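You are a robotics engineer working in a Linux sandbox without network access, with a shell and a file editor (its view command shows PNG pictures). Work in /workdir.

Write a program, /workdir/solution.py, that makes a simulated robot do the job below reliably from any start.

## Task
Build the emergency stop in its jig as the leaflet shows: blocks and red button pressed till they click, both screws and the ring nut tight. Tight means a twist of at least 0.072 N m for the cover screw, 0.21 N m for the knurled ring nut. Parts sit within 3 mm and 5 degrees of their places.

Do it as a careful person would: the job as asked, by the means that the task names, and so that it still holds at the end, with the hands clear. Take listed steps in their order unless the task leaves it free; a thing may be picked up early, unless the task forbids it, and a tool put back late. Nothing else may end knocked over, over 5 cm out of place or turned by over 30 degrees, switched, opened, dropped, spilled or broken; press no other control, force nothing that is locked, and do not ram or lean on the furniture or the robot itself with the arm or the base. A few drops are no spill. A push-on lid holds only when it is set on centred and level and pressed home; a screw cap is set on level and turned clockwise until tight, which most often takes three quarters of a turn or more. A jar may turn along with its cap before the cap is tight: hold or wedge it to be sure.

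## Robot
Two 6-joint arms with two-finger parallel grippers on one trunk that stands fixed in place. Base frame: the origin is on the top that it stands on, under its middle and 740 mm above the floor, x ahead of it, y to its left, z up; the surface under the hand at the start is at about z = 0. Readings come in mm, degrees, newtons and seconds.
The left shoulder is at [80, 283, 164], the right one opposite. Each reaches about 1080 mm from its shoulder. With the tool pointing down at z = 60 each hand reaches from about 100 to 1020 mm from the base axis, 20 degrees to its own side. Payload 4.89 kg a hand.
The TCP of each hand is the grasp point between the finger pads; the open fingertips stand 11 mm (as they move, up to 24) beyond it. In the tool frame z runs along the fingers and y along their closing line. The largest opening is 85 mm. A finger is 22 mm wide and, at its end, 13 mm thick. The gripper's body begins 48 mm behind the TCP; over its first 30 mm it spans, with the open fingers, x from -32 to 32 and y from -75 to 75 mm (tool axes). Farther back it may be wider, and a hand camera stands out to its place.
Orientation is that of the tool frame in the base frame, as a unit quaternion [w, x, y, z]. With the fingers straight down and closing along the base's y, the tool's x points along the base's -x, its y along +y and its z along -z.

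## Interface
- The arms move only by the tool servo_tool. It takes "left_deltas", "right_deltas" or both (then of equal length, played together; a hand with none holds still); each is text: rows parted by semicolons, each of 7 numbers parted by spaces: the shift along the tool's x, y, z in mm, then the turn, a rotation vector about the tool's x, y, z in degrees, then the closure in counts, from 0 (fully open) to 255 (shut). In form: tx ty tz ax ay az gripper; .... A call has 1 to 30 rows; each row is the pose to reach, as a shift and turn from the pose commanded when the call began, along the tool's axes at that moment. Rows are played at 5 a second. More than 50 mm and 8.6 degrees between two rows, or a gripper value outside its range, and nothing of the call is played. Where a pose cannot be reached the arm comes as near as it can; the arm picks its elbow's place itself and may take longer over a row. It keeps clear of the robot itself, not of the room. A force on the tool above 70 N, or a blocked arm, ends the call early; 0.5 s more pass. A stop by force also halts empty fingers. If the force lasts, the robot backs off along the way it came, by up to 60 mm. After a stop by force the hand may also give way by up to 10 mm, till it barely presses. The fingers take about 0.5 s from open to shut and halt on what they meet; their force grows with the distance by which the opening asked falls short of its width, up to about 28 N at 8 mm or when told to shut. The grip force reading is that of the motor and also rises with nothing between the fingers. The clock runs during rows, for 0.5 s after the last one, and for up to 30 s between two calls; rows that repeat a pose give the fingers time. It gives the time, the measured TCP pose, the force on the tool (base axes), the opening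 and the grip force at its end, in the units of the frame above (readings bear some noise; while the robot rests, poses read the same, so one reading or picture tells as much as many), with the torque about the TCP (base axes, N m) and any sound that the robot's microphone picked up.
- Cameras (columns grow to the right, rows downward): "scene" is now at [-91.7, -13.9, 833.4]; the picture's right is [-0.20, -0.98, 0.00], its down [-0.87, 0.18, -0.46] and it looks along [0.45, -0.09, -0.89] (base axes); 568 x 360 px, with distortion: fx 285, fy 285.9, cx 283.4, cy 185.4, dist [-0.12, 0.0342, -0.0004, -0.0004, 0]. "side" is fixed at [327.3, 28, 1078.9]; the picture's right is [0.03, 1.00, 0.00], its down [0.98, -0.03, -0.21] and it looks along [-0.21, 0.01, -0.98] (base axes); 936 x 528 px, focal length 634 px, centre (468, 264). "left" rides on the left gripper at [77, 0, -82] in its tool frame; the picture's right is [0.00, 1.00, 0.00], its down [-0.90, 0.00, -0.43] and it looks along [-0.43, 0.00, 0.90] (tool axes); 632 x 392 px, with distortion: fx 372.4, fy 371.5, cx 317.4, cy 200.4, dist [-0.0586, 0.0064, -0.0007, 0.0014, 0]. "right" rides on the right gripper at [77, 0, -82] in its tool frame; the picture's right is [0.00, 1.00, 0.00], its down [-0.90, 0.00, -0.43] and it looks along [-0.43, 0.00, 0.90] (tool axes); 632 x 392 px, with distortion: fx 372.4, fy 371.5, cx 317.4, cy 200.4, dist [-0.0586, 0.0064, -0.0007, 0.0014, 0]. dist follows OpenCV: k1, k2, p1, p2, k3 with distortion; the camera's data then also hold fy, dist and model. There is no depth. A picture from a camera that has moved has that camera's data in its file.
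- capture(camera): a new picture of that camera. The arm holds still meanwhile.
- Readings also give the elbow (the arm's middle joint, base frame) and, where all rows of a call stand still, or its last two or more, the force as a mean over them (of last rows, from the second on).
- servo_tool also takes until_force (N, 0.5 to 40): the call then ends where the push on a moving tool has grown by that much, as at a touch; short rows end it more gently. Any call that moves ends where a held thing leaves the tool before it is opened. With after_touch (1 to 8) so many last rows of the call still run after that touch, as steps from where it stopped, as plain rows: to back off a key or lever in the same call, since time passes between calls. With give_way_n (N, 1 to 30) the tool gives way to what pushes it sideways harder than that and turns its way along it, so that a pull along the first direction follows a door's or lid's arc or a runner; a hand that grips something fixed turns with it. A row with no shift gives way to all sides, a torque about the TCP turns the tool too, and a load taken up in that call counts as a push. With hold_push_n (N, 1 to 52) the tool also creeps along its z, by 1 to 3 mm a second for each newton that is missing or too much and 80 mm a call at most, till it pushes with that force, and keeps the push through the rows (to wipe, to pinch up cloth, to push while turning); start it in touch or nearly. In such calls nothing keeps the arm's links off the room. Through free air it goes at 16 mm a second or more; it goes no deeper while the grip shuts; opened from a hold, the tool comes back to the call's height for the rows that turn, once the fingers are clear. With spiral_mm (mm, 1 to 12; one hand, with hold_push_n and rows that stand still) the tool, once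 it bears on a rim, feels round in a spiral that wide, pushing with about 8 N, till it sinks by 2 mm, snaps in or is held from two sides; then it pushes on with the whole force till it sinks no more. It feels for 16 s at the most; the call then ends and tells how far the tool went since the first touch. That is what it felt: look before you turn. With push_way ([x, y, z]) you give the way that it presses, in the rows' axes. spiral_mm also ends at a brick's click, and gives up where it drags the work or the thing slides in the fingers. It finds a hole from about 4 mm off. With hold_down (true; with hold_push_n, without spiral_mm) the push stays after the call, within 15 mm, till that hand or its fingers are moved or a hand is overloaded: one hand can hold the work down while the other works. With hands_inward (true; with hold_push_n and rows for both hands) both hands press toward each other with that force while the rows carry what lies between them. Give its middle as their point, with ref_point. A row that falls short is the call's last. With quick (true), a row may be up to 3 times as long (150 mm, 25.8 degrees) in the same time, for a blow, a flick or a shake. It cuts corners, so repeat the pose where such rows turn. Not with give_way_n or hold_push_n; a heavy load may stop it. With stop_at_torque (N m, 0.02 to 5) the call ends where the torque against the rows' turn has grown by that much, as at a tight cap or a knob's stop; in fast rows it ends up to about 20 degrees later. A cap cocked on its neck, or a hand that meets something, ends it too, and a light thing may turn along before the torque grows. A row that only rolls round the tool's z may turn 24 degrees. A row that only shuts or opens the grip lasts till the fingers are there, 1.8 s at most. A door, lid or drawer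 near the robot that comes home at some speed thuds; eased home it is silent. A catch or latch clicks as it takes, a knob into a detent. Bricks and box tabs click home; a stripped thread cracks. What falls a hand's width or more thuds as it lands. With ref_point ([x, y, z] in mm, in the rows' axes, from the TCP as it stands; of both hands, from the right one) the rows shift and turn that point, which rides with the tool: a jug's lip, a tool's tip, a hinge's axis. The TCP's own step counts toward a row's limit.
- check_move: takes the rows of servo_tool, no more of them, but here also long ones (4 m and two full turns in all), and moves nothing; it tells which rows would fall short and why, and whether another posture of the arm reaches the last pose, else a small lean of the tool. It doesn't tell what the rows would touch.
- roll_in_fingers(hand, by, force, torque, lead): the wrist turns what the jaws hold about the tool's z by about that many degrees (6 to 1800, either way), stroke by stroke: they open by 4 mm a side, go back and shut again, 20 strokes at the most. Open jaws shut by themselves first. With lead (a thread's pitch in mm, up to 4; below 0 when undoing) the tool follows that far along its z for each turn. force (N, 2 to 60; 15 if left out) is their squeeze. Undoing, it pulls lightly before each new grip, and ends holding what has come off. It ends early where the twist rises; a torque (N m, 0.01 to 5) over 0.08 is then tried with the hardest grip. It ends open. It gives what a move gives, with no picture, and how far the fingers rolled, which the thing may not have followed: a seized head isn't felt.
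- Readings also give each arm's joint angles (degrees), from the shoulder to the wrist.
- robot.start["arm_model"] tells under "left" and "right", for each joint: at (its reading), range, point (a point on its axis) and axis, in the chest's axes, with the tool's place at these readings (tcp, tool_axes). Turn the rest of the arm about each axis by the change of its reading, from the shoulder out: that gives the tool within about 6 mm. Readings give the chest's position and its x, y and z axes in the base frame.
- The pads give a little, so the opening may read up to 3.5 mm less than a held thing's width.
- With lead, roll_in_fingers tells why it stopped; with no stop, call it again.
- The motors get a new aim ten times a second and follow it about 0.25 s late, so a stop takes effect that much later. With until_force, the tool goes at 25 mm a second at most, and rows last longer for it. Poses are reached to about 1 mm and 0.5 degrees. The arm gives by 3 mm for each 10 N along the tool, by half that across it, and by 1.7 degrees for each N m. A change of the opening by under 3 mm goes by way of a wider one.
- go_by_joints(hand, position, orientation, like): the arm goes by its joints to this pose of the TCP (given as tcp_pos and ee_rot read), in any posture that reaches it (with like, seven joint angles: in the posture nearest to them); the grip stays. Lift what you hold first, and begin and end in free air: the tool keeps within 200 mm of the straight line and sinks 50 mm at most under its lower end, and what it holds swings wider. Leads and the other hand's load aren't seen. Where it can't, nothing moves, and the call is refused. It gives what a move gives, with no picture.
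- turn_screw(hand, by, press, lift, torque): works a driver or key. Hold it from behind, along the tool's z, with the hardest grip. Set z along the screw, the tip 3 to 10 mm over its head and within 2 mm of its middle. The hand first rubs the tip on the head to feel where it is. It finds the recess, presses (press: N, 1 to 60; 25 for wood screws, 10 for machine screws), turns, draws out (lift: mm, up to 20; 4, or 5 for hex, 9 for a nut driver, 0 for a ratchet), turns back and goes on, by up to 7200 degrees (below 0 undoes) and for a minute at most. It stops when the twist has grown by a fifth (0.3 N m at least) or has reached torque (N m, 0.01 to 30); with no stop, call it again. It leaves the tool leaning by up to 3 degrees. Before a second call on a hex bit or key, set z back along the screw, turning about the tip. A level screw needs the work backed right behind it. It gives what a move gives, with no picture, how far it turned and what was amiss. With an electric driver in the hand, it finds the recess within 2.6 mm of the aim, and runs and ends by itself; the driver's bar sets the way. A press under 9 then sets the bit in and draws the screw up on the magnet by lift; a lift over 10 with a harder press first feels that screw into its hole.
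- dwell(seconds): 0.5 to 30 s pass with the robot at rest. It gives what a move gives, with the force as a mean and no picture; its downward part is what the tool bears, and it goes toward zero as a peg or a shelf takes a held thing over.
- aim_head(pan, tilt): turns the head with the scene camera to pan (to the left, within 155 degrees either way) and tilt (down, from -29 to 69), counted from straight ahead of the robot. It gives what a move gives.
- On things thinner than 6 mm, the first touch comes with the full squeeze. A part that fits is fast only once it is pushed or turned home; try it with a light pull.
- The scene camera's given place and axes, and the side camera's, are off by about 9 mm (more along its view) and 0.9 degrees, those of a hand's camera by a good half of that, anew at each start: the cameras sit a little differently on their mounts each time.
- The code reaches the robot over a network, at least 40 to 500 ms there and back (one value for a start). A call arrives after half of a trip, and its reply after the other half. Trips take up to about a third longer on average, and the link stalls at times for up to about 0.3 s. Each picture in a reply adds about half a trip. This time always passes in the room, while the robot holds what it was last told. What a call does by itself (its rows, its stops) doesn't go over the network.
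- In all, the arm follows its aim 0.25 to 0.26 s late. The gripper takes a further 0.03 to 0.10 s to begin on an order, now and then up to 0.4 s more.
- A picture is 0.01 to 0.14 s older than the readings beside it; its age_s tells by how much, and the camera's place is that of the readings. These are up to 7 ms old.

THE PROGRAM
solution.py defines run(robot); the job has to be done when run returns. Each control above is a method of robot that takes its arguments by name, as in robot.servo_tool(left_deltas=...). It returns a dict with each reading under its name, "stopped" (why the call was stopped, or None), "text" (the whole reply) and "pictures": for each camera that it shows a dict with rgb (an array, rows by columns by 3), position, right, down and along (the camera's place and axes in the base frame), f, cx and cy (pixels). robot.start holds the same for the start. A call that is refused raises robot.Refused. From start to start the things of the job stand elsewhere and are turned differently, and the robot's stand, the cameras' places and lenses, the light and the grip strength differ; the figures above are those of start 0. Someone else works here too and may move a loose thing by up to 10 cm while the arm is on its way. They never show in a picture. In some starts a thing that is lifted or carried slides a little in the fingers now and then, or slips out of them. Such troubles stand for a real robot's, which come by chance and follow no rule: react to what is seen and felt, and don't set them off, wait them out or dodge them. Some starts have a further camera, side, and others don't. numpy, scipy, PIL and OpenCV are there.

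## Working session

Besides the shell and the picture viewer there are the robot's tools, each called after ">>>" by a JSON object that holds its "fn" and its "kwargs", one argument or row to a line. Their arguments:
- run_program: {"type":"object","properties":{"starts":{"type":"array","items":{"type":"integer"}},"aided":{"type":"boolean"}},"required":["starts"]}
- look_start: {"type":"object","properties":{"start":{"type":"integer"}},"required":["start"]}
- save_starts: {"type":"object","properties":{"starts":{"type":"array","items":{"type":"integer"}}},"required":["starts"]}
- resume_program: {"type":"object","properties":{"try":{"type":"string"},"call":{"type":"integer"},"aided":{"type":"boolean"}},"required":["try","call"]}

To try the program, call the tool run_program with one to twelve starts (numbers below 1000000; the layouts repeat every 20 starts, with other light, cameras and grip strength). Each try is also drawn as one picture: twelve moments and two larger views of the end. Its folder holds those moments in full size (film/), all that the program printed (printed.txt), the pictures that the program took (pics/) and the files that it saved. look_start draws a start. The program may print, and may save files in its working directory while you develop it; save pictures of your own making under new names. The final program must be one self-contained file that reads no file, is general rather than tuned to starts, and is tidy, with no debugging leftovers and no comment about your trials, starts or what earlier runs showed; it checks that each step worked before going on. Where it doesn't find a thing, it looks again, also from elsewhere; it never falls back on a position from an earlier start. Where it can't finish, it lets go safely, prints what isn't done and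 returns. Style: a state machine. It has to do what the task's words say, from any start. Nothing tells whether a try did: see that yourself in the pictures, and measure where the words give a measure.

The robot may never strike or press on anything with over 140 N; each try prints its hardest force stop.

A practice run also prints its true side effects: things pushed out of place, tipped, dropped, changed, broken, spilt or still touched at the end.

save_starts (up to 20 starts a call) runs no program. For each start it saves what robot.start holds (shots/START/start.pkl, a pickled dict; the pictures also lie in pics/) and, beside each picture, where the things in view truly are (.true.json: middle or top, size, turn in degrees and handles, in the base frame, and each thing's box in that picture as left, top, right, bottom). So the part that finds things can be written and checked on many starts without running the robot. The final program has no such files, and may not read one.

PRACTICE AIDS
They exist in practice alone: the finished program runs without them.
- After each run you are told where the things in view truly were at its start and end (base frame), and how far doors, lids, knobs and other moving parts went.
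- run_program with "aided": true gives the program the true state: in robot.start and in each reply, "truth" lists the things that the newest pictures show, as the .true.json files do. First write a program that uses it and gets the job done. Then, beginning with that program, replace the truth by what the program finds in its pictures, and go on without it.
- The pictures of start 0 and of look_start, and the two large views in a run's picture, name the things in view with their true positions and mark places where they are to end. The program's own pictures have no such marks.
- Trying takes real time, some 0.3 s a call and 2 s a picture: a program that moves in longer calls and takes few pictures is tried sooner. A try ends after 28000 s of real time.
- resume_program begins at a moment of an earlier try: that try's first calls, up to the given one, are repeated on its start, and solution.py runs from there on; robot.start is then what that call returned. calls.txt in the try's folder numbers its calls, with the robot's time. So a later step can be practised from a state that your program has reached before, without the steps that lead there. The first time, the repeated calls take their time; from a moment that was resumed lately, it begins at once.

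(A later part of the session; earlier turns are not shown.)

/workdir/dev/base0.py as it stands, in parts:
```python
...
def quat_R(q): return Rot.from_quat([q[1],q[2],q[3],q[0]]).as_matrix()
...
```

>>> {"fn": "run_program", "kwargs": {
  "starts": [0],
  "aided": true
}}

```text
start 0: the program ran to its end; ended at 32 s after 30 calls; force stops 0; side effects: none; picture: runs/002_start0/film.png
truly, at the start (base frame, mm): switch cover middle [317.0, 147.0, 25.0], turned 95.0 degrees; legend ring middle [158.0, -165.0, 44.0], turned -90.0 degrees; contact block middle [142.0, 218.0, 21.0], turned 6.0 degrees; contact block middle [210.0, -35.0, 21.0], turned 177.0 degrees; terminal block middle [121.0, 266.0, 20.0], turned 94.0 degrees; knurled ring nut middle [147.0, -228.0, 36.0], turned 93.0 degrees; mushroom button middle [95.0, -245.0, 38.0], turned 90.0 degrees; leaflet middle [506.0, 51.0, 133.0], turned -87.0 degrees; cross screwdriver middle [295.0, -153.0, 15.0], turned -75.0 degrees
truly, at the end (base frame, mm): switch cover middle [317.0, 147.0, 25.0], turned 95.0 degrees; legend ring middle [158.0, -165.0, 44.0], turned -90.0 degrees; contact block middle [142.0, 218.0, 21.0], turned 6.0 degrees; contact block middle [210.0, -35.0, 21.0], turned 177.0 degrees; terminal block middle [121.0, 266.0, 20.0], turned 94.0 degrees; knurled ring nut middle [147.0, -228.0, 36.0], turned 93.0 degrees; mushroom button middle [95.0, -245.0, 38.0], turned 90.0 degrees; cross screwdriver middle [295.0, -153.0, 15.0], turned -75.0 degrees; switch case middle [130.0, 49.0, 20.0], turned -90.0 degrees; leaflet middle [506.0, 51.0, 133.0], turned -87.0 degrees
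 0.0, 1.0, 0.0]
right_contact_force: [0.0, -0.2, -0.5]
right_wrist_torque: [0.02, 0.02, 0.02]
right_width: 85.2
right_gripper_force: 0.1
right_joint angles: [23.3, 14.9, 0.0, 80.4, 95.4, 90.0, 23.3]
right_elbow: [157.9, -369.0, 576.3]
left joints allow a turn about the tool's z of: [150.0, -200.0]
chest position: [0.0, 0.1, 163.8]
chest axes: [[1.0, 0.0001, 0.0], [-0.0001, 1.0, 0.0], [0.0, 0.0, 1.0]]
head pan, tilt: [-11.5, 62.5]
['stopped', 'text', 't', 'left_tcp_pos', 'left_ee_rot', 'left_contact_force', 'left_wrist_torque', 'left_width', 'left_gripper_force', 'left_joint angles', 'left_elbow', 'right_tcp_pos', 'right_ee_rot', 'right_contact_force', 'right_wrist_torque', 'right_width', 'right_gripper_force', 'right_joint angles', 'right_elbow', "left joints allow a turn about the tool's z of", 'chest position', 'chest axes', 'head pan, tilt', 'truth', 'pictures'] []
 t 4.8 right [465.3, 150.8, 273.9] F [0.3, 0.5, 0.2] T [0.02, -0.01, 0.02] w 85.2 gf 0.1 q [48.8, 22.4, 0.0, 79.1, 114.6, 105.0, 47.1] stop None
 t 6.6 right [465.6, -40.5, 269.6] F [0.0, 0.0, 0.6] T [0.01, 0.03, 0.04] w 85.2 gf 0.1 q [33.7, 1.2, 0.0, 106.8, 125.4, 100.3, 32.0] stop None
 t 7.9 right [423.8, -37.0, 193.7] F [-0.2, 0.2, -0.7] T [0.0, -0.01, 0.0] w 85.2 gf 0.1 q [37.5, 2.9, 0.0, 116.8, 135.3, 102.4, 36.1] stop None
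 t 9.8 right [423.3, 153.1, 192.8] F [0.2, -0.1, -0.4] T [0.02, 0.0, 0.02] w 85.2 gf 0.1 q [51.8, 23.1, 0.0, 90.4, 126.3, 105.5, 50.1] stop None
 t 10.9 right [395.3, 148.0, 132.4] F [-0.2, -0.5, -0.6] T [0.0, 0.01, -0.02] w 85.2 gf 0.0 q [53.5, 24.8, 0.0, 97.8, 135.0, 105.8, 51.9] stop None
 t 12.7 right [398.5, -42.1, 132.6] F [-0.5, -0.3, 0.3] T [0.02, -0.01, 0.03] w 85.2 gf 0.0 q [38.8, 5.6, 0.0, 124.8, 146.2, 102.2, 37.0] stop None
taken
 t 16.5 right [306.0, 147.6, 126.1] F [-0.1, 0.9, -0.6] T [-0.04, -0.05, -0.01] w 85.2 gf 0.0 q [54.1, 22.4, 0.0, 96.3, 118.3, 90.1, 53.9] stop None
 t 19.4 right [213.4, -36.2, 102.3] F [-0.1, 1.8, -0.5] T [-0.02, -0.02, 0.0] w 85.2 gf 0.0 q [49.3, -2.2, 0.0, 130.9, 128.9, 90.0, 49.2] stop None
 t 23.7 right [131.0, 44.1, 108.5] F [0.0, -0.6, 1.0] T [0.01, -0.02, 0.0] w 85.2 gf 0.0 q [64.8, 5.2, 0.0, 121.8, 126.7, 90.2, -25.2] stop None
 t 26.9 right [125.2, -217.5, 147.5] F [0.1, -0.1, -0.3] T [0.0, -0.01, -0.02] w 85.2 gf 0.1 q [32.7, -49.9, 0.0, 147.0, 97.2, 89.7, -57.2] stop None
 t 31.1 right [279.1, -152.1, 131.0] F [-0.4, 0.1, 0.2] T [0.0, 0.01, 0.0] w 85.2 gf 0.0 q [28.1, -16.0, 0.0, 136.6, 120.4, 90.2, 28.2] stop None
```

```bash
cd /workdir; ls runs/002_start0 runs/002_start0/pics | head -50 | tr '\n' ' '; head -c 600 runs/002_start0/calls.txt; cat > mont.py <<'E'
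import sys,pickle,cv2,numpy as np
def load(f):
    if f.endswith('.pkl'):
        o=pickle.load(open(f,'rb')); return list(o['pictures'].values())[0]['rgb'][:,:,::-1].copy()
    return cv2.imread(f)
a=sys.argv[1:]; cols=int(a[0]); sc=float(a[1]); flip=a[2]=='f'; ims=[]
for f in a[3:]:
    crop=None
    if ':' in f: f,c=f.split(':'); crop=list(map(int,c.split(',')))
    im=load(f)
    if crop: im=im[crop[1]:crop[3],crop[0]:crop[2]]
    if flip: im=im[::-1,::-1]
    im=cv2.resize(im,None,fx=sc,fy=sc,interpolation=cv2.INTER_CUBIC if sc>1 else cv2.INTER_AREA)
    cv2.putText(im,f.split('/')[-1][:-4],(4,14),0,0.45,(0,255,255),1)
    ims.append(im)
h=max(i.shape[0] for i in ims); w=max(i.shape[1] for i in ims)
ims=[cv2.copyMakeBorder(i,0,h-i.shape[0],0,w-i.shape[1],0) for i in ims]
while len(ims)%cols: ims.append(ims[0]*0)
cv2.imwrite('/workdir/v/a.png',np.vstack([np.hstack(ims[i:i+cols]) for i in range(0,len(ims),cols)]))
E
R=runs/002_start0; python3 mont.py 2 1.4 f $R/l0.pkl $R/l1.pkl $R/l3.pkl $R/l2.pkl $R/l4.pkl $R/l5.pkl
```

```text
runs/002_start0: calls.txt film film.png l0.pkl l1.pkl l2.pkl l3.pkl l4.pkl l5.pkl p0.pkl p1.pkl p2.pkl p3.pkl p4.pkl pics printed.txt solution.py  runs/002_start0/pics: 000_left.json 000_left.png 000_right.json 000_right.png 000_scene.json 000_scene.png 000_side.json 000_side.png 004_right.json 004_right.png 007_right.json 007_right.png 009_right.json 009_right.png 011_right.json 011_right.png 013_right.json 013_right.png 016_right.json 016_right.png 019_right.json 019_right.png 023_right.json 023_right.png 026_right.json 026_right.png 030_right.json 030_right.png 034_right.json 034_right.png 1 1.4 s servo_tool
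2 2.8 s servo_tool
3 4.8 s servo_tool
4 4.9 s capture
5 6.6 s servo_tool
6 6.7 s capture
7 7.9 s servo_tool
8 8.0 s capture
9 9.8 s servo_tool
10 9.9 s capture
11 10.9 s servo_tool
12 11.0 s capture
13 12.7 s servo_tool
14 12.8 s capture
15 14.4 s servo_tool
16 16.5 s servo_tool
17 16.6 s capture
18 17.6 s servo_tool
19 19.4 s servo_tool
20 19.7 s capture
21 20.7 s servo_tool
22 23.7 s servo_tool
23 23.8 s capture
24 24.9 s servo_tool
25 26.9 s servo_tool
26 27.0 s capture
27 28.1 s servo_tool
28 31.1 s servo_tool
29 31.2 s capture
30 32.2 s servo_tool
```

View /workdir/v/a.png

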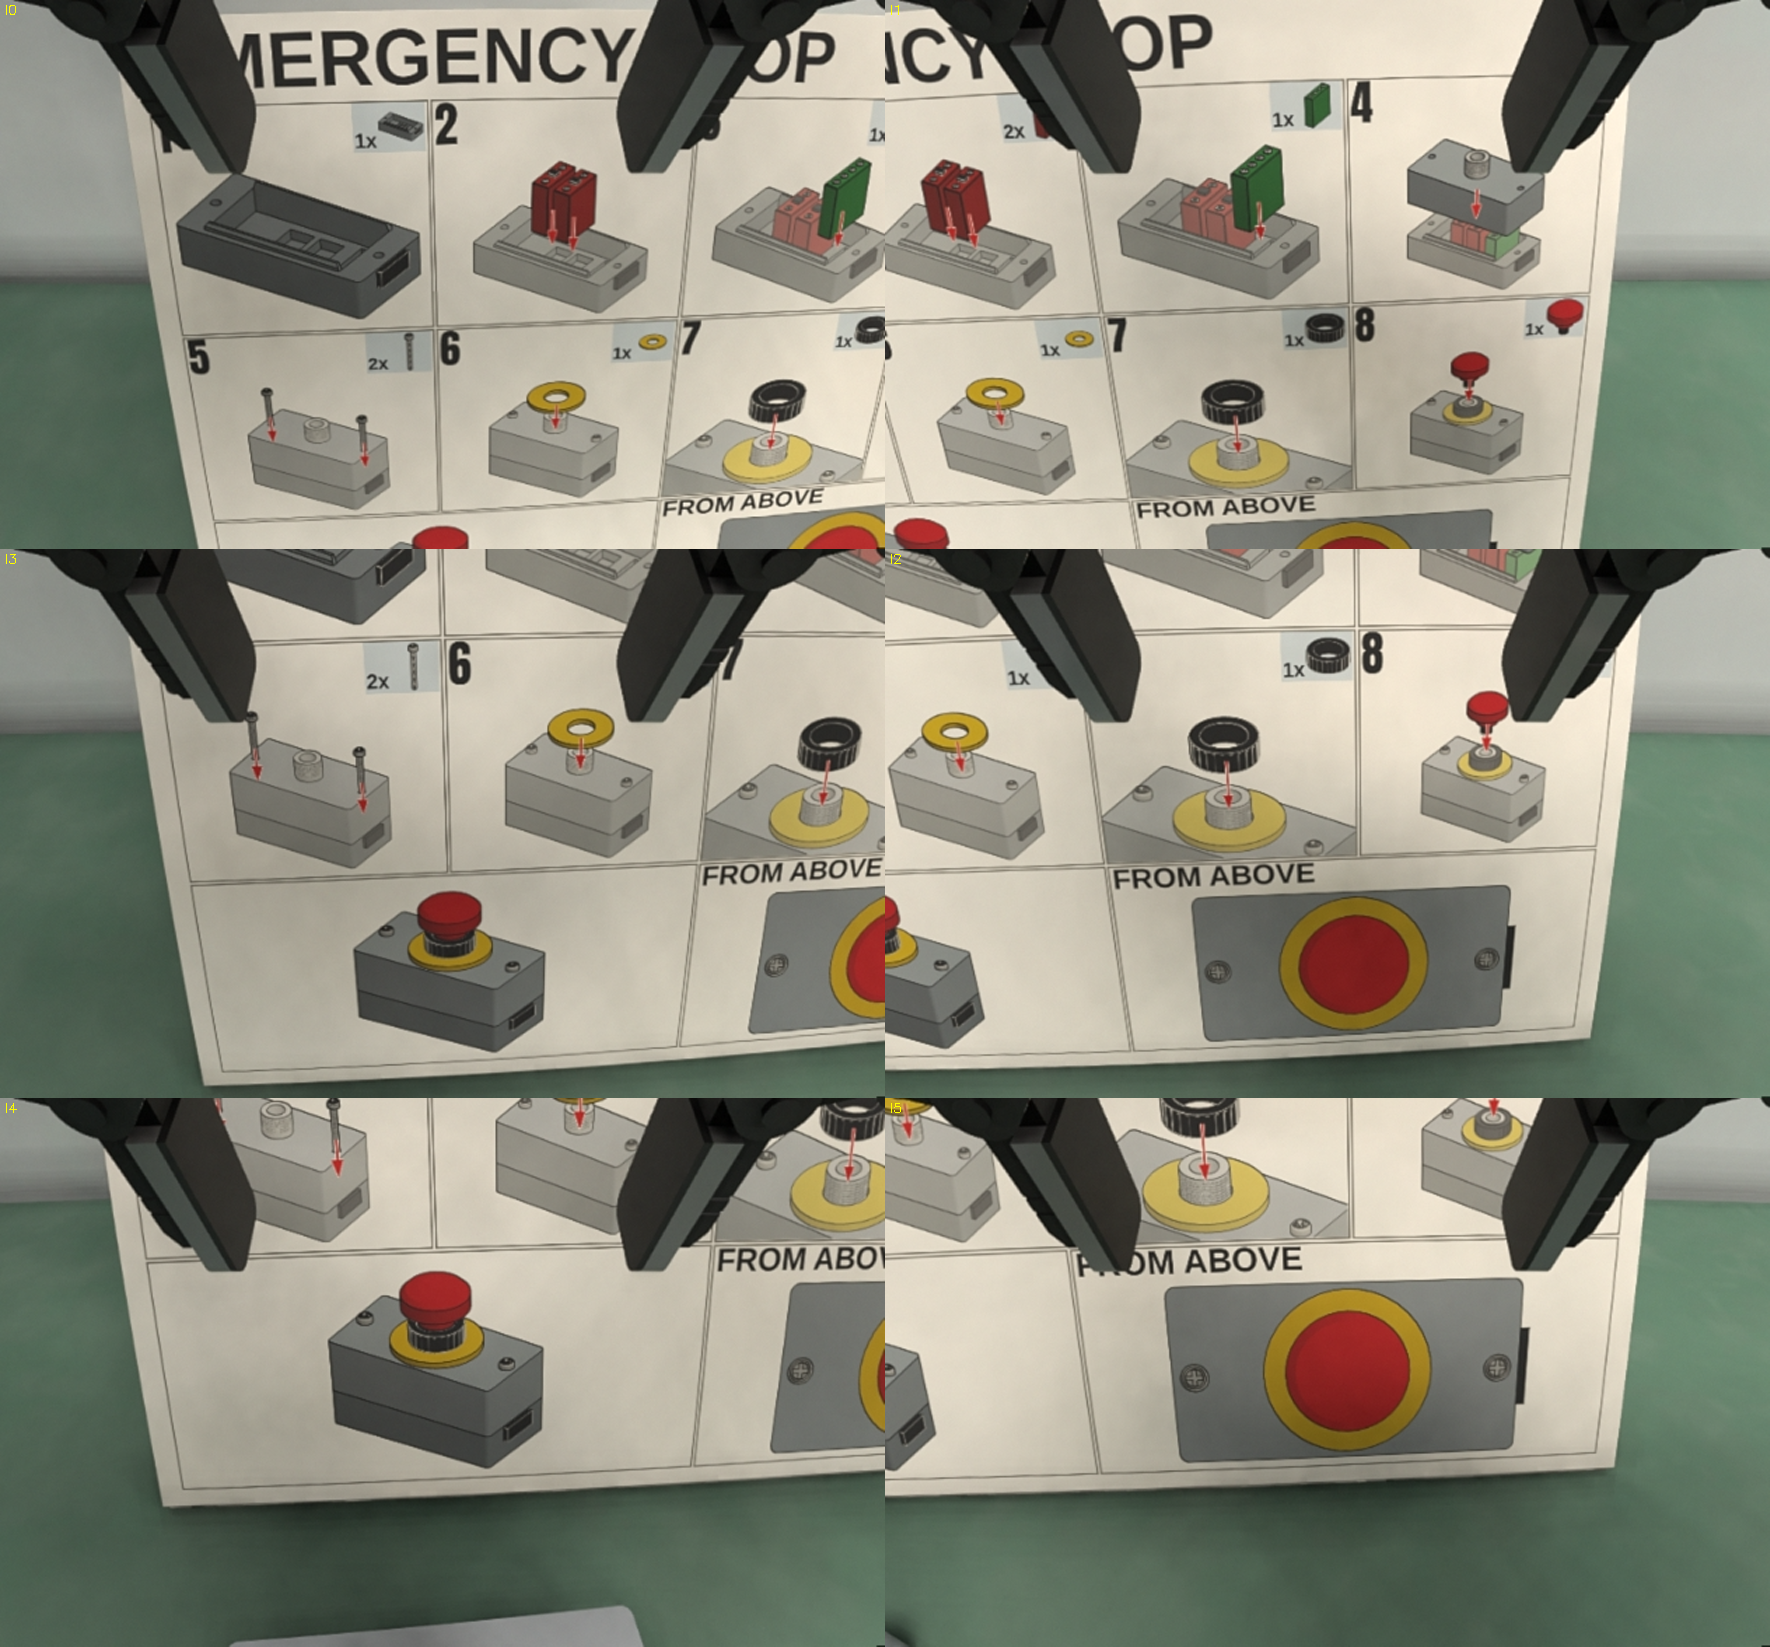

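```bash
cd /workdir; R=runs/002_start0; python3 mont.py 2 1.3 n $R/p0.pkl $R/p1.pkl $R/p2.pkl $R/p3.pkl $R/p4.pkl; python3 -c "
import pickle
for i in (2,3):
  for t in pickle.load(open('$R/p%d.pkl'%i,'rb'))['truth']: print(t)"
```

```text
{'name': 'switch cover', 'centre': [317.0, 147.0, 25.0], 'size': [112.0, 58.0, 50.0], 'yaw': 95.0, 'tilt': 0, 'foot_top_z': [0.0, 50.0]}
{'name': 'legend ring', 'centre': [158.0, -165.0, 44.0], 'size': [54.0, 54.0, 4.0], 'yaw': -90.0, 'tilt': 0, 'foot_top_z': [42.0, 46.0]}
{'name': 'contact block', 'centre': [142.0, 218.0, 21.0], 'size': [14.0, 32.0, 42.0], 'yaw': 6.0, 'tilt': 0, 'foot_top_z': [0.0, 42.0]}
{'name': 'contact block', 'centre': [210.0, -35.0, 21.0], 'size': [14.0, 32.0, 42.0], 'yaw': 177.0, 'tilt': 0, 'foot_top_z': [0.0, 42.0]}
{'name': 'terminal block', 'centre': [121.0, 266.0, 20.0], 'size': [12.0, 38.0, 40.0], 'yaw': 94.0, 'tilt': 0, 'foot_top_z': [0.0, 40.0]}
{'name': 'knurled ring nut', 'centre': [147.0, -228.0, 36.0], 'size': [32.0, 32.0, 11.0], 'yaw': 93.0, 'tilt': 0, 'foot_top_z': [30.0, 41.0]}
{'name': 'mushroom button', 'centre': [95.0, -245.0, 38.0], 'size': [40.0, 40.0, 36.0], 'yaw': 90.0, 'tilt': 0, 'foot_top_z': [20.0, 57.0]}
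{'name': 'switch case', 'centre': [130.0, 49.0, 20.0], 'size': [115.0, 58.0, 28.0], 'yaw': -90.0, 'tilt': 0, 'foot_top_z': [6.0, 34.0]}
{'name': 'cross screwdriver', 'centre': [295.0, -153.0, 15.0], 'size': [204.0, 34.0, 31.0], 'yaw': -75.0, 'tilt': 0, 'foot_top_z': [0.0, 31.0], 'handles': [[280.0, -99.0, 15.0]]}
{'name': 'leaflet', 'centre': [506.0, 51.0, 133.0], 'size': [420.0, 193.0, 265.0], 'yaw': -87.0, 'tilt': 0, 'foot_top_z': [0.0, 265.0]}
{'name': 'switch cover', 'centre': [317.0, 147.0, 25.0], 'size': [112.0, 58.0, 50.0], 'yaw': 95.0, 'tilt': 0, 'foot_top_z': [0.0, 50.0]}
{'name': 'legend ring', 'centre': [158.0, -165.0, 44.0], 'size': [54.0, 54.0, 4.0], 'yaw': -90.0, 'tilt': 0, 'foot_top_z': [42.0, 46.0]}
{'name': 'contact block', 'centre': [142.0, 218.0, 21.0], 'size': [14.0, 32.0, 42.0], 'yaw': 6.0, 'tilt': 0, 'foot_top_z': [0.0, 42.0]}
{'name': 'contact block', 'centre': [210.0, -35.0, 21.0], 'size': [14.0, 32.0, 42.0], 'yaw': 177.0, 'tilt': 0, 'foot_top_z': [0.0, 42.0]}
{'name': 'terminal block', 'centre': [121.0, 266.0, 20.0], 'size': [12.0, 38.0, 40.0], 'yaw': 94.0, 'tilt': 0, 'foot_top_z': [0.0, 40.0]}
{'name': 'cover screw', 'centre': [90.0, -150.0, 27.0], 'size': [9.0, 9.0, 44.0], 'yaw': 90.0, 'tilt': 0, 'foot_top_z': [5.0, 49.0]}
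{'name': 'cover screw', 'centre': [90.0, -190.0, 27.0], 'size': [9.0, 9.0, 44.0], 'yaw': 90.0, 'tilt': 0, 'foot_top_z': [5.0, 49.0]}
{'name': 'knurled ring nut', 'centre': [147.0, -228.0, 36.0], 'size': [32.0, 32.0, 11.0], 'yaw': 93.0, 'tilt': 0, 'foot_top_z': [30.0, 41.0]}
{'name': 'mushroom button', 'centre': [95.0, -245.0, 38.0], 'size': [40.0, 40.0, 36.0], 'yaw': 90.0, 'tilt': 0, 'foot_top_z': [20.0, 57.0]}
{'name': 'cross screwdriver', 'centre': [295.0, -153.0, 15.0], 'size': [204.0, 34.0, 31.0], 'yaw': -75.0, 'tilt': 0, 'foot_top_z': [0.0, 31.0], 'handles': [[280.0, -99.0, 15.0]]}
{'name': 'switch case', 'centre': [130.0, 49.0, 20.0], 'size': [115.0, 58.0, 28.0], 'yaw': -90.0, 'tilt': 0, 'foot_top_z': [6.0, 34.0]}
```

View /workdir/v/a.png

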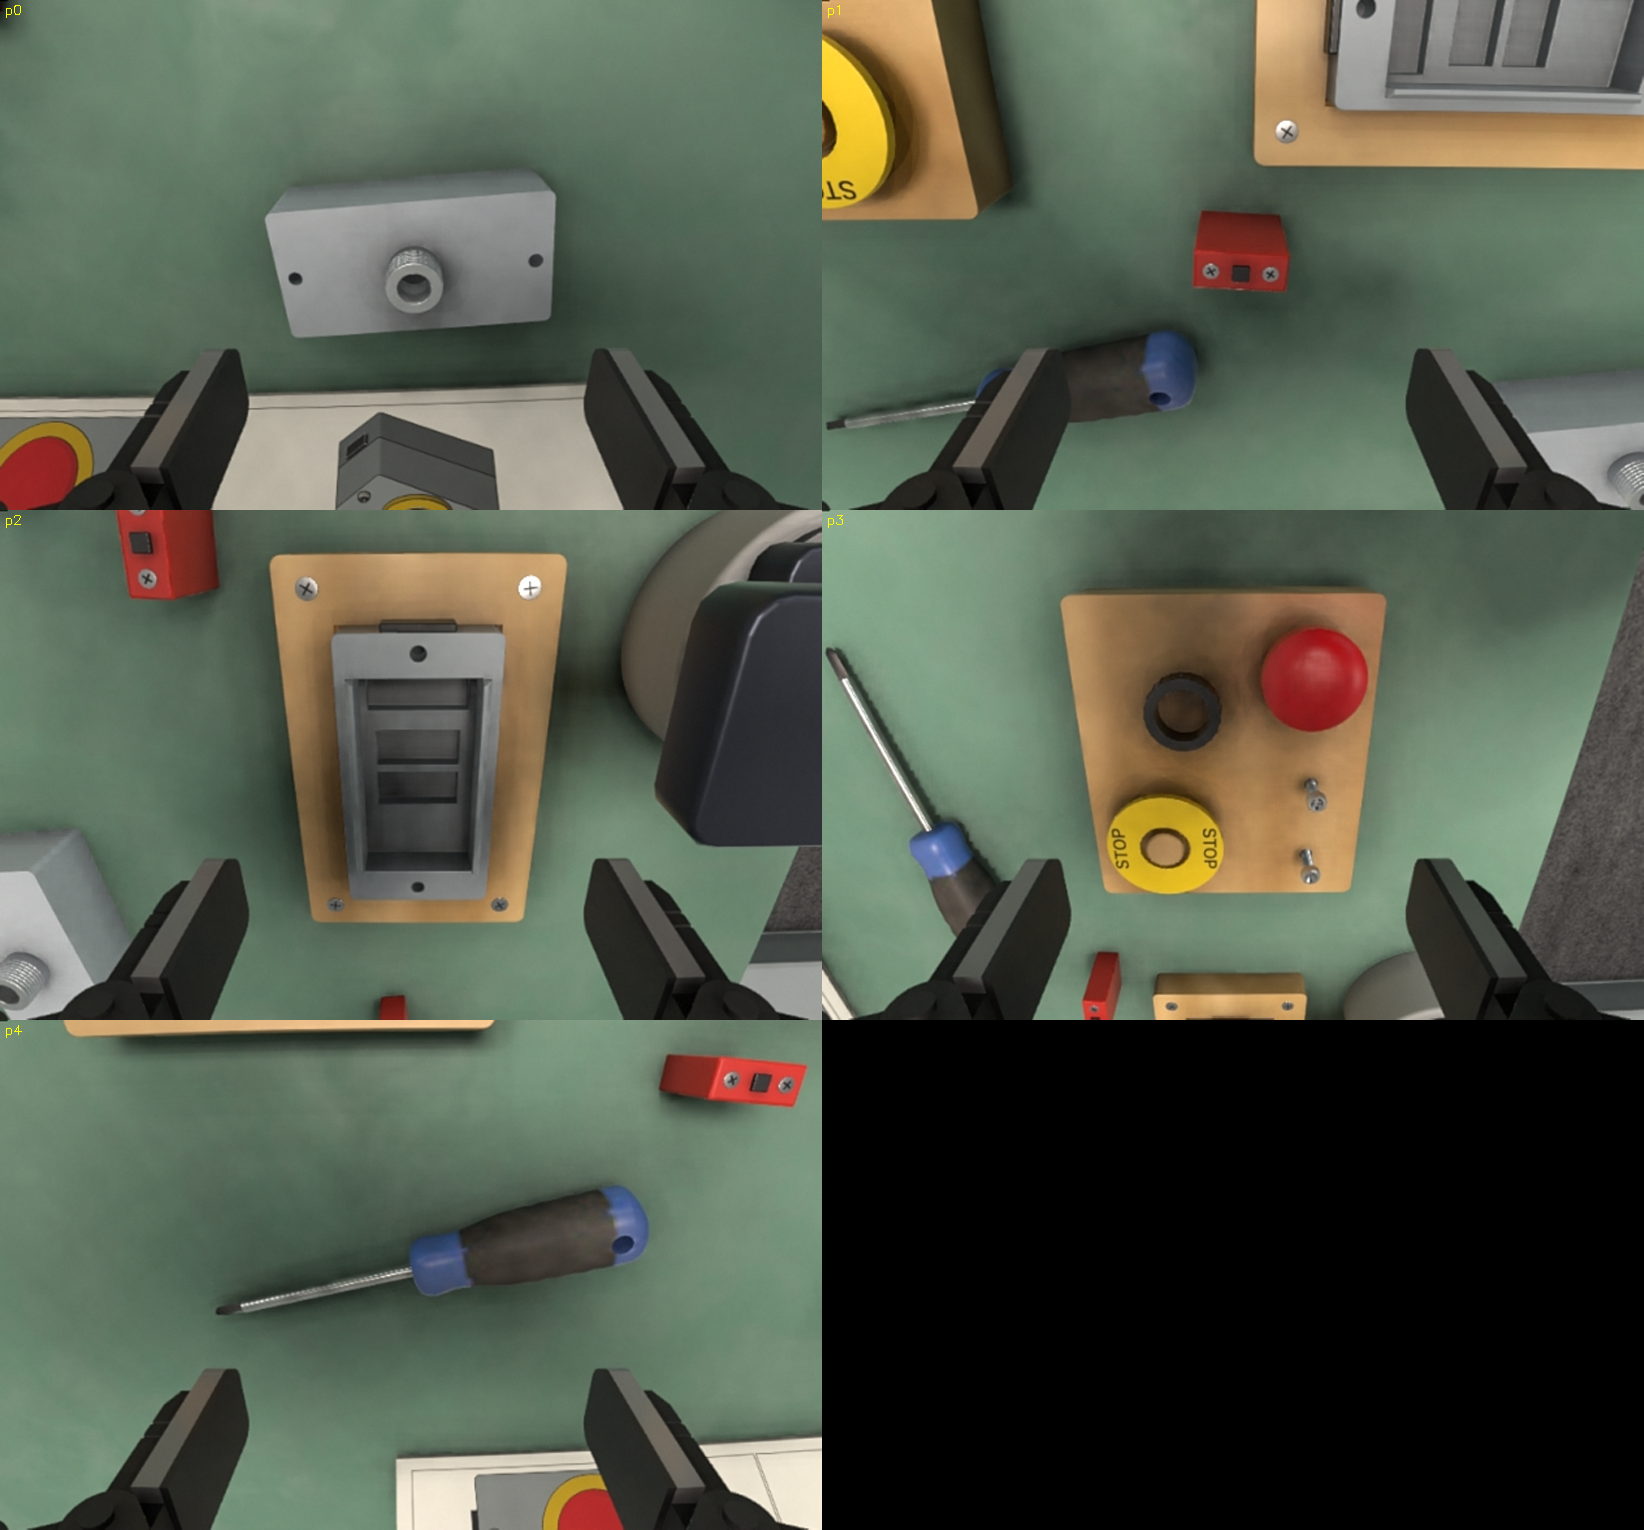

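```bash
cd /workdir; cat > t.py <<'E'
exec(open('dev/base0.py').read())
np.set_printoptions(precision=3,suppress=True,linewidth=150)
for n in ['l0','l1','l4','p0','p1','p2','p3','p4']:
    o=pickle.load(open(f'runs/002_start0/{n}.pkl','rb')); c=o['pictures']['right']
    if n=='l0': print(o.keys(), o['text'])
    if 'right_tcp_pos' in o:
        p=np.array(o['right_tcp_pos']); R=quat_R(o['right_ee_rot'])
        print(n,R.T@(c['position']-p),R.T@c['along'],R.T@c['right'],o['right_ee_rot'])
    else: print(c['position'],c['along'])
for s in range(8):
    o=pickle.load(open(f'shots/{s}/start.pkl','rb'))
    for h in('left','right'):
        c=o['pictures'][h];p=np.array(o[h+'_tcp_pos']); R=quat_R(o[h+'_ee_rot'])
        print(s,h,R.T@(c['position']-p),R.T@c['along'],R.T@c['right'],c['cx'],c['cy'],c['dist'])
E
python3 t.py; head -30 runs/002_start0/printed.txt | cut -c1-200
```

```text
dict_keys(['stopped', 'text', 'taken', 'truth', 'pictures']) taken
[364.7 150.8 324.8] [ 0.71  -0.004 -0.704]
[365.  -41.5 320.2] [ 0.713  0.011 -0.701]
[294.9 147.4 183.1] [ 0.712  0.003 -0.702]
[229.4 147.5 207.9] [ 0.424 -0.002 -0.906]
[135.8 -36.6 183.6] [ 0.432  0.002 -0.902]
[130.5 -33.  190.9] [ 0.     0.425 -0.905]
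[ 124.4 -295.1  229.3] [-0.001  0.432 -0.902]
[ 201.6 -152.1  212.9] [ 0.429 -0.003 -0.903]
0 left [ 76.8   0.4 -80.7] [-0.429  0.     0.903] [ 0.  1. -0.] 317.4 200.4 [-0.059  0.006 -0.001  0.001  0.   ]
0 right [ 77.5  -0.5 -81.7] [-0.43   0.     0.903] [ 0.  1. -0.] 317.4 200.4 [-0.059  0.006 -0.001  0.001  0.   ]
1 left [ 76.9   0.1 -80.7] [-0.431  0.001  0.902] [-0.001  1.    -0.001] 317.4 200.4 [-0.059  0.006 -0.001  0.001  0.   ]
1 right [ 76.9  -0.5 -81.6] [-0.431  0.001  0.902] [-0.002  1.    -0.002] 317.4 200.4 [-0.059  0.006 -0.001  0.001  0.   ]
2 left [ 76.7  -0.2 -80.9] [-0.43   0.001  0.903] [0.001 1.    0.   ] 317.4 200.4 [-0.059  0.006 -0.001  0.001  0.   ]
2 right [ 77.237  -0.127 -81.755] [-0.429  0.002  0.903] [ 0.001  1.    -0.001] 317.4 200.4 [-0.059  0.006 -0.001  0.001  0.   ]
3 left [ 76.9   0.4 -81.2] [-0.432 -0.     0.902] [-0.001  1.     0.   ] 317.4 200.4 [-0.059  0.006 -0.001  0.001  0.   ]
3 right [ 77.137  -0.4   -81.754] [-0.431  0.     0.902] [-0.001  1.    -0.   ] 317.4 200.4 [-0.059  0.006 -0.001  0.001  0.   ]
4 left [ 76.7  -0.4 -80.7] [-0.431 -0.001  0.902] [-0.001  1.     0.   ] 317.4 200.4 [-0.059  0.006 -0.001  0.001  0.   ]
4 right [ 77.1   0.5 -81.7] [-0.431 -0.     0.902] [-0.  1. -0.] 317.4 200.4 [-0.059  0.006 -0.001  0.001  0.   ]
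5 left [ 77.2  -0.2 -80.7] [-0.431 -0.     0.902] [0.001 1.    0.001] 317.4 200.4 [-0.059  0.006 -0.001  0.001  0.   ]
5 right [ 76.4   0.1 -81.7] [-0.431  0.     0.902] [0.001 1.    0.   ] 317.4 200.4 [-0.059  0.006 -0.001  0.001  0.   ]
6 left [ 76.7   0.3 -80.6] [-0.431 -0.001  0.902] [-0.     1.     0.001] 317.4 200.4 [-0.059  0.006 -0.001  0.001  0.   ]
6 right [ 77.4  -0.5 -81.8] [-0.431 -0.     0.902] [-0.  1.  0.] 317.4 200.4 [-0.059  0.006 -0.001  0.001  0.   ]
7 left [ 76.7   0.3 -80.9] [-0.43  -0.001  0.903] [0.    1.    0.001] 317.4 200.4 [-0.059  0.006 -0.001  0.001  0.   ]
7 right [ 77.3  -0.1 -81.7] [-0.43   0.     0.903] [-0.  1. -0.] 317.4 200.4 [-0.059  0.006 -0.001  0.001  0.   ]
t: 1.4
left_tcp_pos: [448.2, 450.3, 382.5]
left_ee_rot: [0.003, 0.0, 1.0, -0.001]
left_contact_force: [-0.8, -1.0, -0.3]
left_wrist_torque: [0.02, -0.01, -0.03]
left_width: 85.4
left_gripper_force: 0.0
left_joint angles: [-24.7, -16.9, 0.0, 99.1, 82.3, 89.8, -24.7]
left_elbow: [-49.0, 357.9, 572.8]
right_tcp_pos: [558.0, -59.6, 295.9]
right_ee_rot: [0.0, 0.0, 1.0, 0.0]
right_contact_force: [0.0, -0.2, -0.5]
right_wrist_torque: [0.02, 0.02, 0.02]
right_width: 85.2
right_gripper_force: 0.1
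right_joint angles: [23.3, 14.9, 0.0, 80.4, 95.4, 90.0, 23.3]
right_elbow: [157.9, -369.0, 576.3]
left joints allow a turn about the tool's z of: [150.0, -200.0]
chest position: [0.0, 0.1, 163.8]
chest axes: [[1.0, 0.0001, 0.0], [-0.0001, 1.0, 0.0], [0.0, 0.0, 1.0]]
head pan, tilt: [-11.5, 62.5]
['stopped', 'text', 't', 'left_tcp_pos', 'left_ee_rot', 'left_contact_force', 'left_wrist_torque', 'left_width', 'left_gripper_force', 'left_joint angles', 'left_elbow', 'right_tcp_pos', 'right_ee_rot
 t 4.8 right [465.3, 150.8, 273.9] F [0.3, 0.5, 0.2] T [0.02, -0.01, 0.02] w 85.2 gf 0.1 q [48.8, 22.4, 0.0, 79.1, 114.6, 105.0, 47.1] stop None
 t 6.6 right [465.6, -40.5, 269.6] F [0.0, 0.0, 0.6] T [0.01, 0.03, 0.04] w 85.2 gf 0.1 q [33.7, 1.2, 0.0, 106.8, 125.4, 100.3, 32.0] stop None
 t 7.9 right [423.8, -37.0, 193.7] F [-0.2, 0.2, -0.7] T [0.0, -0.01, 0.0] w 85.2 gf 0.1 q [37.5, 2.9, 0.0, 116.8, 135.3, 102.4, 36.1] stop None
 t 9.8 right [423.3, 153.1, 192.8] F [0.2, -0.1, -0.4] T [0.02, 0.0, 0.02] w 85.2 gf 0.1 q [51.8, 23.1, 0.0, 90.4, 126.3, 105.5, 50.1] stop None
 t 10.9 right [395.3, 148.0, 132.4] F [-0.2, -0.5, -0.6] T [0.0, 0.01, -0.02] w 85.2 gf 0.0 q [53.5, 24.8, 0.0, 97.8, 135.0, 105.8, 51.9] stop None
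 t 12.7 right [398.5, -42.1, 132.6] F [-0.5, -0.3, 0.3] T [0.02, -0.01, 0.03] w 85.2 gf 0.0 q [38.8, 5.6, 0.0, 124.8, 146.2, 102.2, 37.0] stop None
taken
 t 16.5 right [306.0, 147.6, 126.1] F [-0.1, 0.9, -0.6] T [-0.04, -0.05, -0.01] w 85.2 gf 0.0 q [54.1, 22.4, 0.0, 96.3, 118.3, 90.1, 53.9] stop None
```

```bash
cd /workdir; cat > dev/base0.py <<'E'
import math, pickle
import numpy as np, cv2
from scipy.spatial.transform import Rotation as Rot

def quat_R(q): return Rot.from_quat([q[1],q[2],q[3],q[0]]).as_matrix()
def R_quat(R):
    x,y,z,w=Rot.from_matrix(R).as_quat(); return [float(w),float(x),float(y),float(z)]
def rot(axis,deg): return Rot.from_rotvec(np.array(axis,float)/np.linalg.norm(axis)*math.radians(deg)).as_matrix()
DOWN=np.diag([-1.,1,-1])
def down(yaw=0,pitch=0,roll=0): return rot([0,0,1],yaw)@rot([0,1,0],-pitch)@rot([1,0,0],roll)@DOWN
CAM=np.array([77.,0,-82]); CAMDIR=np.array([-0.43,0,0.903])
class B:
    def __init__(s,robot):
        s.r=robot; s.last=dict(robot.start); s.grip={'left':0,'right':0}; s.n=0
    def upd(s,o):
        s.last.update(o); return o
    def pose(s,h): return np.array(s.last[h+'_tcp_pos'],float),quat_R(s.last[h+'_ee_rot'])
    def rows(s,h,p,R,step=40,astep=8,g=None):
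        p0,R0=s.pose(h)
        if R is None: R=R0
        if g is not None: s.grip[h]=g
        d=R0.T@(np.array(p,float)-p0); rv=Rot.from_matrix(R0.T@R).as_rotvec(degrees=True)
        n=max(1,math.ceil(np.linalg.norm(d)/step),math.ceil(np.linalg.norm(rv)/astep))
        return n,[list(d*(i+1)/n)+list(rv*(i+1)/n)+[s.grip[h]] for i in range(n)]
    def txt(s,rows): return '; '.join(' '.join(f'{v:.2f}' for v in r[:6])+f' {int(r[6])}' for r in rows)
    def send(s,h,rows,**kw):
        return s.upd(s.r.servo_tool(**{h+'_deltas':s.txt(rows)},**kw))
    def check(s,h,p,R=None):
        n,rows=s.rows(h,p,R)
        return s.r.check_move(**{h+'_deltas':s.txt(rows[:30])})
    def move(s,h,p,R=None,step=40,astep=8,g=None,hold=0,**kw):
        while True:
            n,rows=s.rows(h,p,R,step,astep,g)
            rows+= [rows[-1]]*hold
            o=s.send(h,rows[:30],**kw)
            if n<=30 or o['stopped']: break
        if o['stopped']: print('STOP',o['stopped'])
        return o
    def rel(s,h,d,**kw): return s.move(h,s.pose(h)[0]+d,**kw)
    def setgrip(s,h,g,n=1):
        s.grip[h]=g; return s.send(h,[[0]*6+[g]]*n)
    def look(s,h,target,dist,yaw=0,pitch=0,roll=0):
        R=down(yaw,pitch,roll); cam=np.array(target,float)-R@CAMDIR*dist
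        return s.move(h,cam-R@CAM,R,hold=2)
    def cap(s,c,name=None):
        o=s.upd(s.r.capture(camera=c))
        if name: pickle.dump(s.last,open(name+'.pkl','wb'))
        return o
    def show(s,h,tag=''):
        L=s.last
        print(tag,'t',L['t'],h,L[h+'_tcp_pos'],'F',L[h+'_contact_force'],'T',L[h+'_wrist_torque'],'w',L[h+'_width'],'gf',L[h+'_gripper_force'],'q',L[h+'_joint angles'],'stop',L['stopped'])
E
cat > dev/x1.py <<'E'
def run(robot):
    b=B(robot)
    b.move('left',[450,450,420])
    b.move('right',[450,-60,400])
    b.move('right',[300,-60,250],down(90))
    J=(130,49,34)
    k=0
    for yaw,pitch,roll,d in [(90,0,0,180),(90,-25,0,170),(90,-25,0,230),(90,15,0,200),(135,0,0,170),(180,0,0,170),(180,-25,0,170),(180,0,0,140),(180,15,0,220),(215,0,0,190),(150,0,0,250),(60,0,0,200),(30,0,0,200)]:
        b.look('right',J,d,yaw,pitch,roll); b.show('right')
        b.cap('right',f'j{k:02d}'); k+=1
    b.move('right',[280,-60,200],down(90))
    for g in (0,64,128,160,192,224,255):
        b.setgrip('right',g,3); b.show('right',f'g{g}'); b.cap('right',f'g{g:03d}')
    b.setgrip('right',0)
    b.move('right',[280,-60,250],down(90))
    for p,yaw in [((121,266,100),90),((60,49,100),90),((95,-245,60),90),((0,0,300),90)]:
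        o=b.check('right',p,down(yaw)); print({k:v for k,v in o.items() if k!='truth'})
E
cat dev/base0.py dev/x1.py > solution.py
```

```text
(no output)
```

>>> {"fn": "run_program", "kwargs": {
  "starts": [0]
}}

```text
start 0: the program ran to its end; ended at 50 s after 50 calls; force stops 0; side effects: none; picture: runs/003_start0/film.png
truly, at the start (base frame, mm): switch cover middle [317.0, 147.0, 25.0], turned 95.0 degrees; legend ring middle [158.0, -165.0, 44.0], turned -90.0 degrees; contact block middle [142.0, 218.0, 21.0], turned 6.0 degrees; contact block middle [210.0, -35.0, 21.0], turned 177.0 degrees; terminal block middle [121.0, 266.0, 20.0], turned 94.0 degrees; knurled ring nut middle [147.0, -228.0, 36.0], turned 93.0 degrees; mushroom button middle [95.0, -245.0, 38.0], turned 90.0 degrees; leaflet middle [506.0, 51.0, 133.0], turned -87.0 degrees; cross screwdriver middle [295.0, -153.0, 15.0], turned -75.0 degrees
truly, at the end (base frame, mm): switch cover middle [317.0, 147.0, 25.0], turned 95.0 degrees; legend ring middle [158.0, -165.0, 44.0], turned -90.0 degrees; contact block middle [142.0, 218.0, 21.0], turned 6.0 degrees; contact block middle [210.0, -35.0, 21.0], turned 177.0 degrees; terminal block middle [121.0, 266.0, 20.0], turned 94.0 degrees; cover screw middle [90.0, -150.0, 27.0], turned 90.0 degrees; knurled ring nut middle [147.0, -228.0, 36.0], turned 93.0 degrees; mushroom button middle [95.0, -245.0, 38.0], turned 90.0 degrees; cross screwdriver middle [295.0, -153.0, 15.0], turned -75.0 degrees; leaflet middle [506.0, 51.0, 133.0], turned -87.0 degrees; switch case middle [130.0, 49.0, 20.0], turned -90.0 degrees
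, 120.7, 123.6, 90.1, 35.5] stop None
g0 t 38.1 right [278.3, -59.7, 200.4] F [0.6, -0.2, 0.5] T [0.01, 0.0, 0.01] w 85.2 gf 0.0 q [40.1, -9.0, 0.0, 120.2, 111.2, 89.8, -49.9] stop None
g64 t 39.7 right [278.3, -59.7, 200.3] F [0.1, 0.2, 0.2] T [-0.04, 0.03, 0.0] w 63.9 gf 0.0 q [40.1, -9.0, 0.0, 120.2, 111.2, 89.8, -49.9] stop None
g128 t 41.2 right [278.3, -59.7, 200.3] F [-0.4, -0.1, 0.1] T [0.02, 0.01, -0.02] w 41.9 gf 0.0 q [40.1, -9.0, 0.0, 120.2, 111.2, 89.8, -49.9] stop None
g160 t 42.8 right [278.3, -59.7, 200.3] F [0.2, 0.5, 0.3] T [-0.01, -0.02, -0.01] w 32.2 gf 0.1 q [40.1, -9.0, 0.0, 120.2, 111.2, 89.8, -49.9] stop None
g192 t 44.3 right [278.2, -59.7, 200.2] F [-0.5, -0.1, -0.2] T [-0.02, -0.02, 0.0] w 21.3 gf 0.0 q [40.1, -9.0, 0.0, 120.2, 111.3, 89.8, -49.9] stop None
g224 t 45.9 right [278.2, -59.7, 200.2] F [0.1, -0.1, 0.5] T [-0.02, 0.02, -0.02] w 10.1 gf 0.0 q [40.1, -9.0, 0.0, 120.2, 111.3, 89.8, -49.9] stop None
g255 t 47.4 right [278.2, -59.7, 200.1] F [0.4, -0.7, 0.7] T [0.05, -0.01, 0.01] w 0.0 gf 21.6 q [40.1, -9.0, 0.0, 120.2, 111.3, 89.8, -49.9] stop None
{'stopped': None, 'text': 'right hand would fall short: row 8, 9, 10 (row 8: the arm would meet the other arm; short by 43.0 mm and 0.0 degrees; no clear posture reaches the last pose from here)', 'right hand would fall short': 'row 8, 9, 10 (row 8: the arm would meet the other arm; short by 43.0 mm and 0.0 degrees; no clear posture reaches the last pose from here)', 'pictures': {}}
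{'stopped': None, 'text': 'every row is in reach', 'every row is in reach': '', 'pictures': {}}
{'stopped': None, 'text': "right hand would fall short: row 9 (row 9: the arm would meet the robot's body; short by 21.0 mm and 0.0 degrees; no clear posture reaches the last pose from here; it does with the tool turned by [-15.0, 0.0, 0.0] degrees about the base axes)", 'right hand would fall short': "row 9 (row 9: the arm would meet the robot's body; short by 21.0 mm and 0.0 degrees; no clear posture reaches the last pose from here; it does with the tool turned by [-15.0, 0.0, 0.0] degrees about the base axes)", 'pictures': {}}
{'stopped': None, 'text': "right hand would fall short: row 7, 8 (row 7: the arm would meet the robot's body; short by 8.0 mm and 0.0 degrees; no clear posture reaches the last pose from here)", 'right hand would fall short': "row 7, 8 (row 7: the arm would meet the robot's body; short by 8.0 mm and 0.0 degrees; no clear posture reaches the last pose from here)", 'pictures': {}}
```

```bash
cd /workdir; cat > t.py <<'E'
exec(open('dev/base0.py').read())
np.set_printoptions(precision=3,suppress=True,linewidth=150)
for k in range(13):
    o=pickle.load(open(f'runs/003_start0/j{k:02d}.pkl','rb')); c=o['pictures']['right']
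    p=np.array(o['right_tcp_pos']); R=quat_R(o['right_ee_rot'])
    print(k,R.T@(c['position']-p),R.T@c['along'],R.T@c['right'],o['right_ee_rot'],p)
E
python3 t.py; R=runs/003_start0; python3 mont.py 3 0.9 n $R/j01.pkl $R/j03.pkl $R/j05.pkl $R/j06.pkl $R/j07.pkl $R/j12.pkl $R/g128.pkl $R/g224.pkl $R/g255.pkl
```

```text
0 [ 77.188   0.378 -81.608] [-0.431  0.001  0.902] [ 0.     1.    -0.001] [0.0, -0.705, 0.709, 0.001] [133.   46.4 114.2]
1 [ 77.304   0.11  -81.361] [-0.431  0.002  0.902] [ 0.002  1.    -0.001] [0.152, 0.691, -0.69, 0.154] [128.9  85.6  97.9]
2 [ 77.233   0.246 -81.559] [-0.43   0.     0.903] [0.002 1.    0.   ] [0.152, 0.691, -0.69, 0.153] [129.8  83.2 156.3]
3 [ 76.945   0.246 -81.619] [-0.43   0.     0.903] [0. 1. 0.] [-0.091, 0.702, -0.7, -0.093] [130.   13.3 130. ]
4 [ 77.214   0.646 -82.037] [-0.432 -0.001  0.902] [0.    1.    0.001] [0.003, 0.924, -0.383, 0.002] [127.   51.4 102.9]
5 [ 76.475   0.257 -81.81 ] [-0.43  -0.     0.903] [-0.  1.  0.] [-0.003, 1.0, -0.001, -0.002] [126.3  49.7 105.9]
6 [ 76.539   0.067 -81.47 ] [-0.432 -0.001  0.902] [0.    1.    0.001] [-0.001, 0.985, -0.002, 0.171] [102.1  48.3  99.6]
7 [ 76.638   0.61  -81.852] [-0.43   0.     0.903] [-0.  1. -0.] [0.001, 1.0, -0.001, -0.001] [112.6  50.3  80.1]
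8 [ 76.152   0.516 -81.707] [-0.431 -0.001  0.902] [0.    1.    0.001] [0.0, 0.992, 0.003, -0.128] [177.5  44.9 144.2]
9 [ 76.347   0.33  -81.786] [-0.432 -0.001  0.902] [-0.001  1.     0.001] [0.0, 0.954, 0.299, -0.004] [134.   55.5 120.6]
10 [ 76.804   0.267 -81.833] [-0.43   0.001  0.903] [ 0.001  1.    -0.   ] [-0.002, 0.966, -0.258, 0.001] [156.2  32.3 177.7]
11 [ 77.362   0.117 -81.813] [-0.431  0.001  0.903] [ 0.001  1.    -0.   ] [-0.001, -0.498, 0.867, -0.002] [126.4  42.4 134.1]
12 [ 77.101  -0.407 -81.698] [-0.43   0.003  0.903] [ 0.001  1.    -0.003] [0.002, -0.261, 0.965, 0.0] [121.5  43.7 131.2]
```

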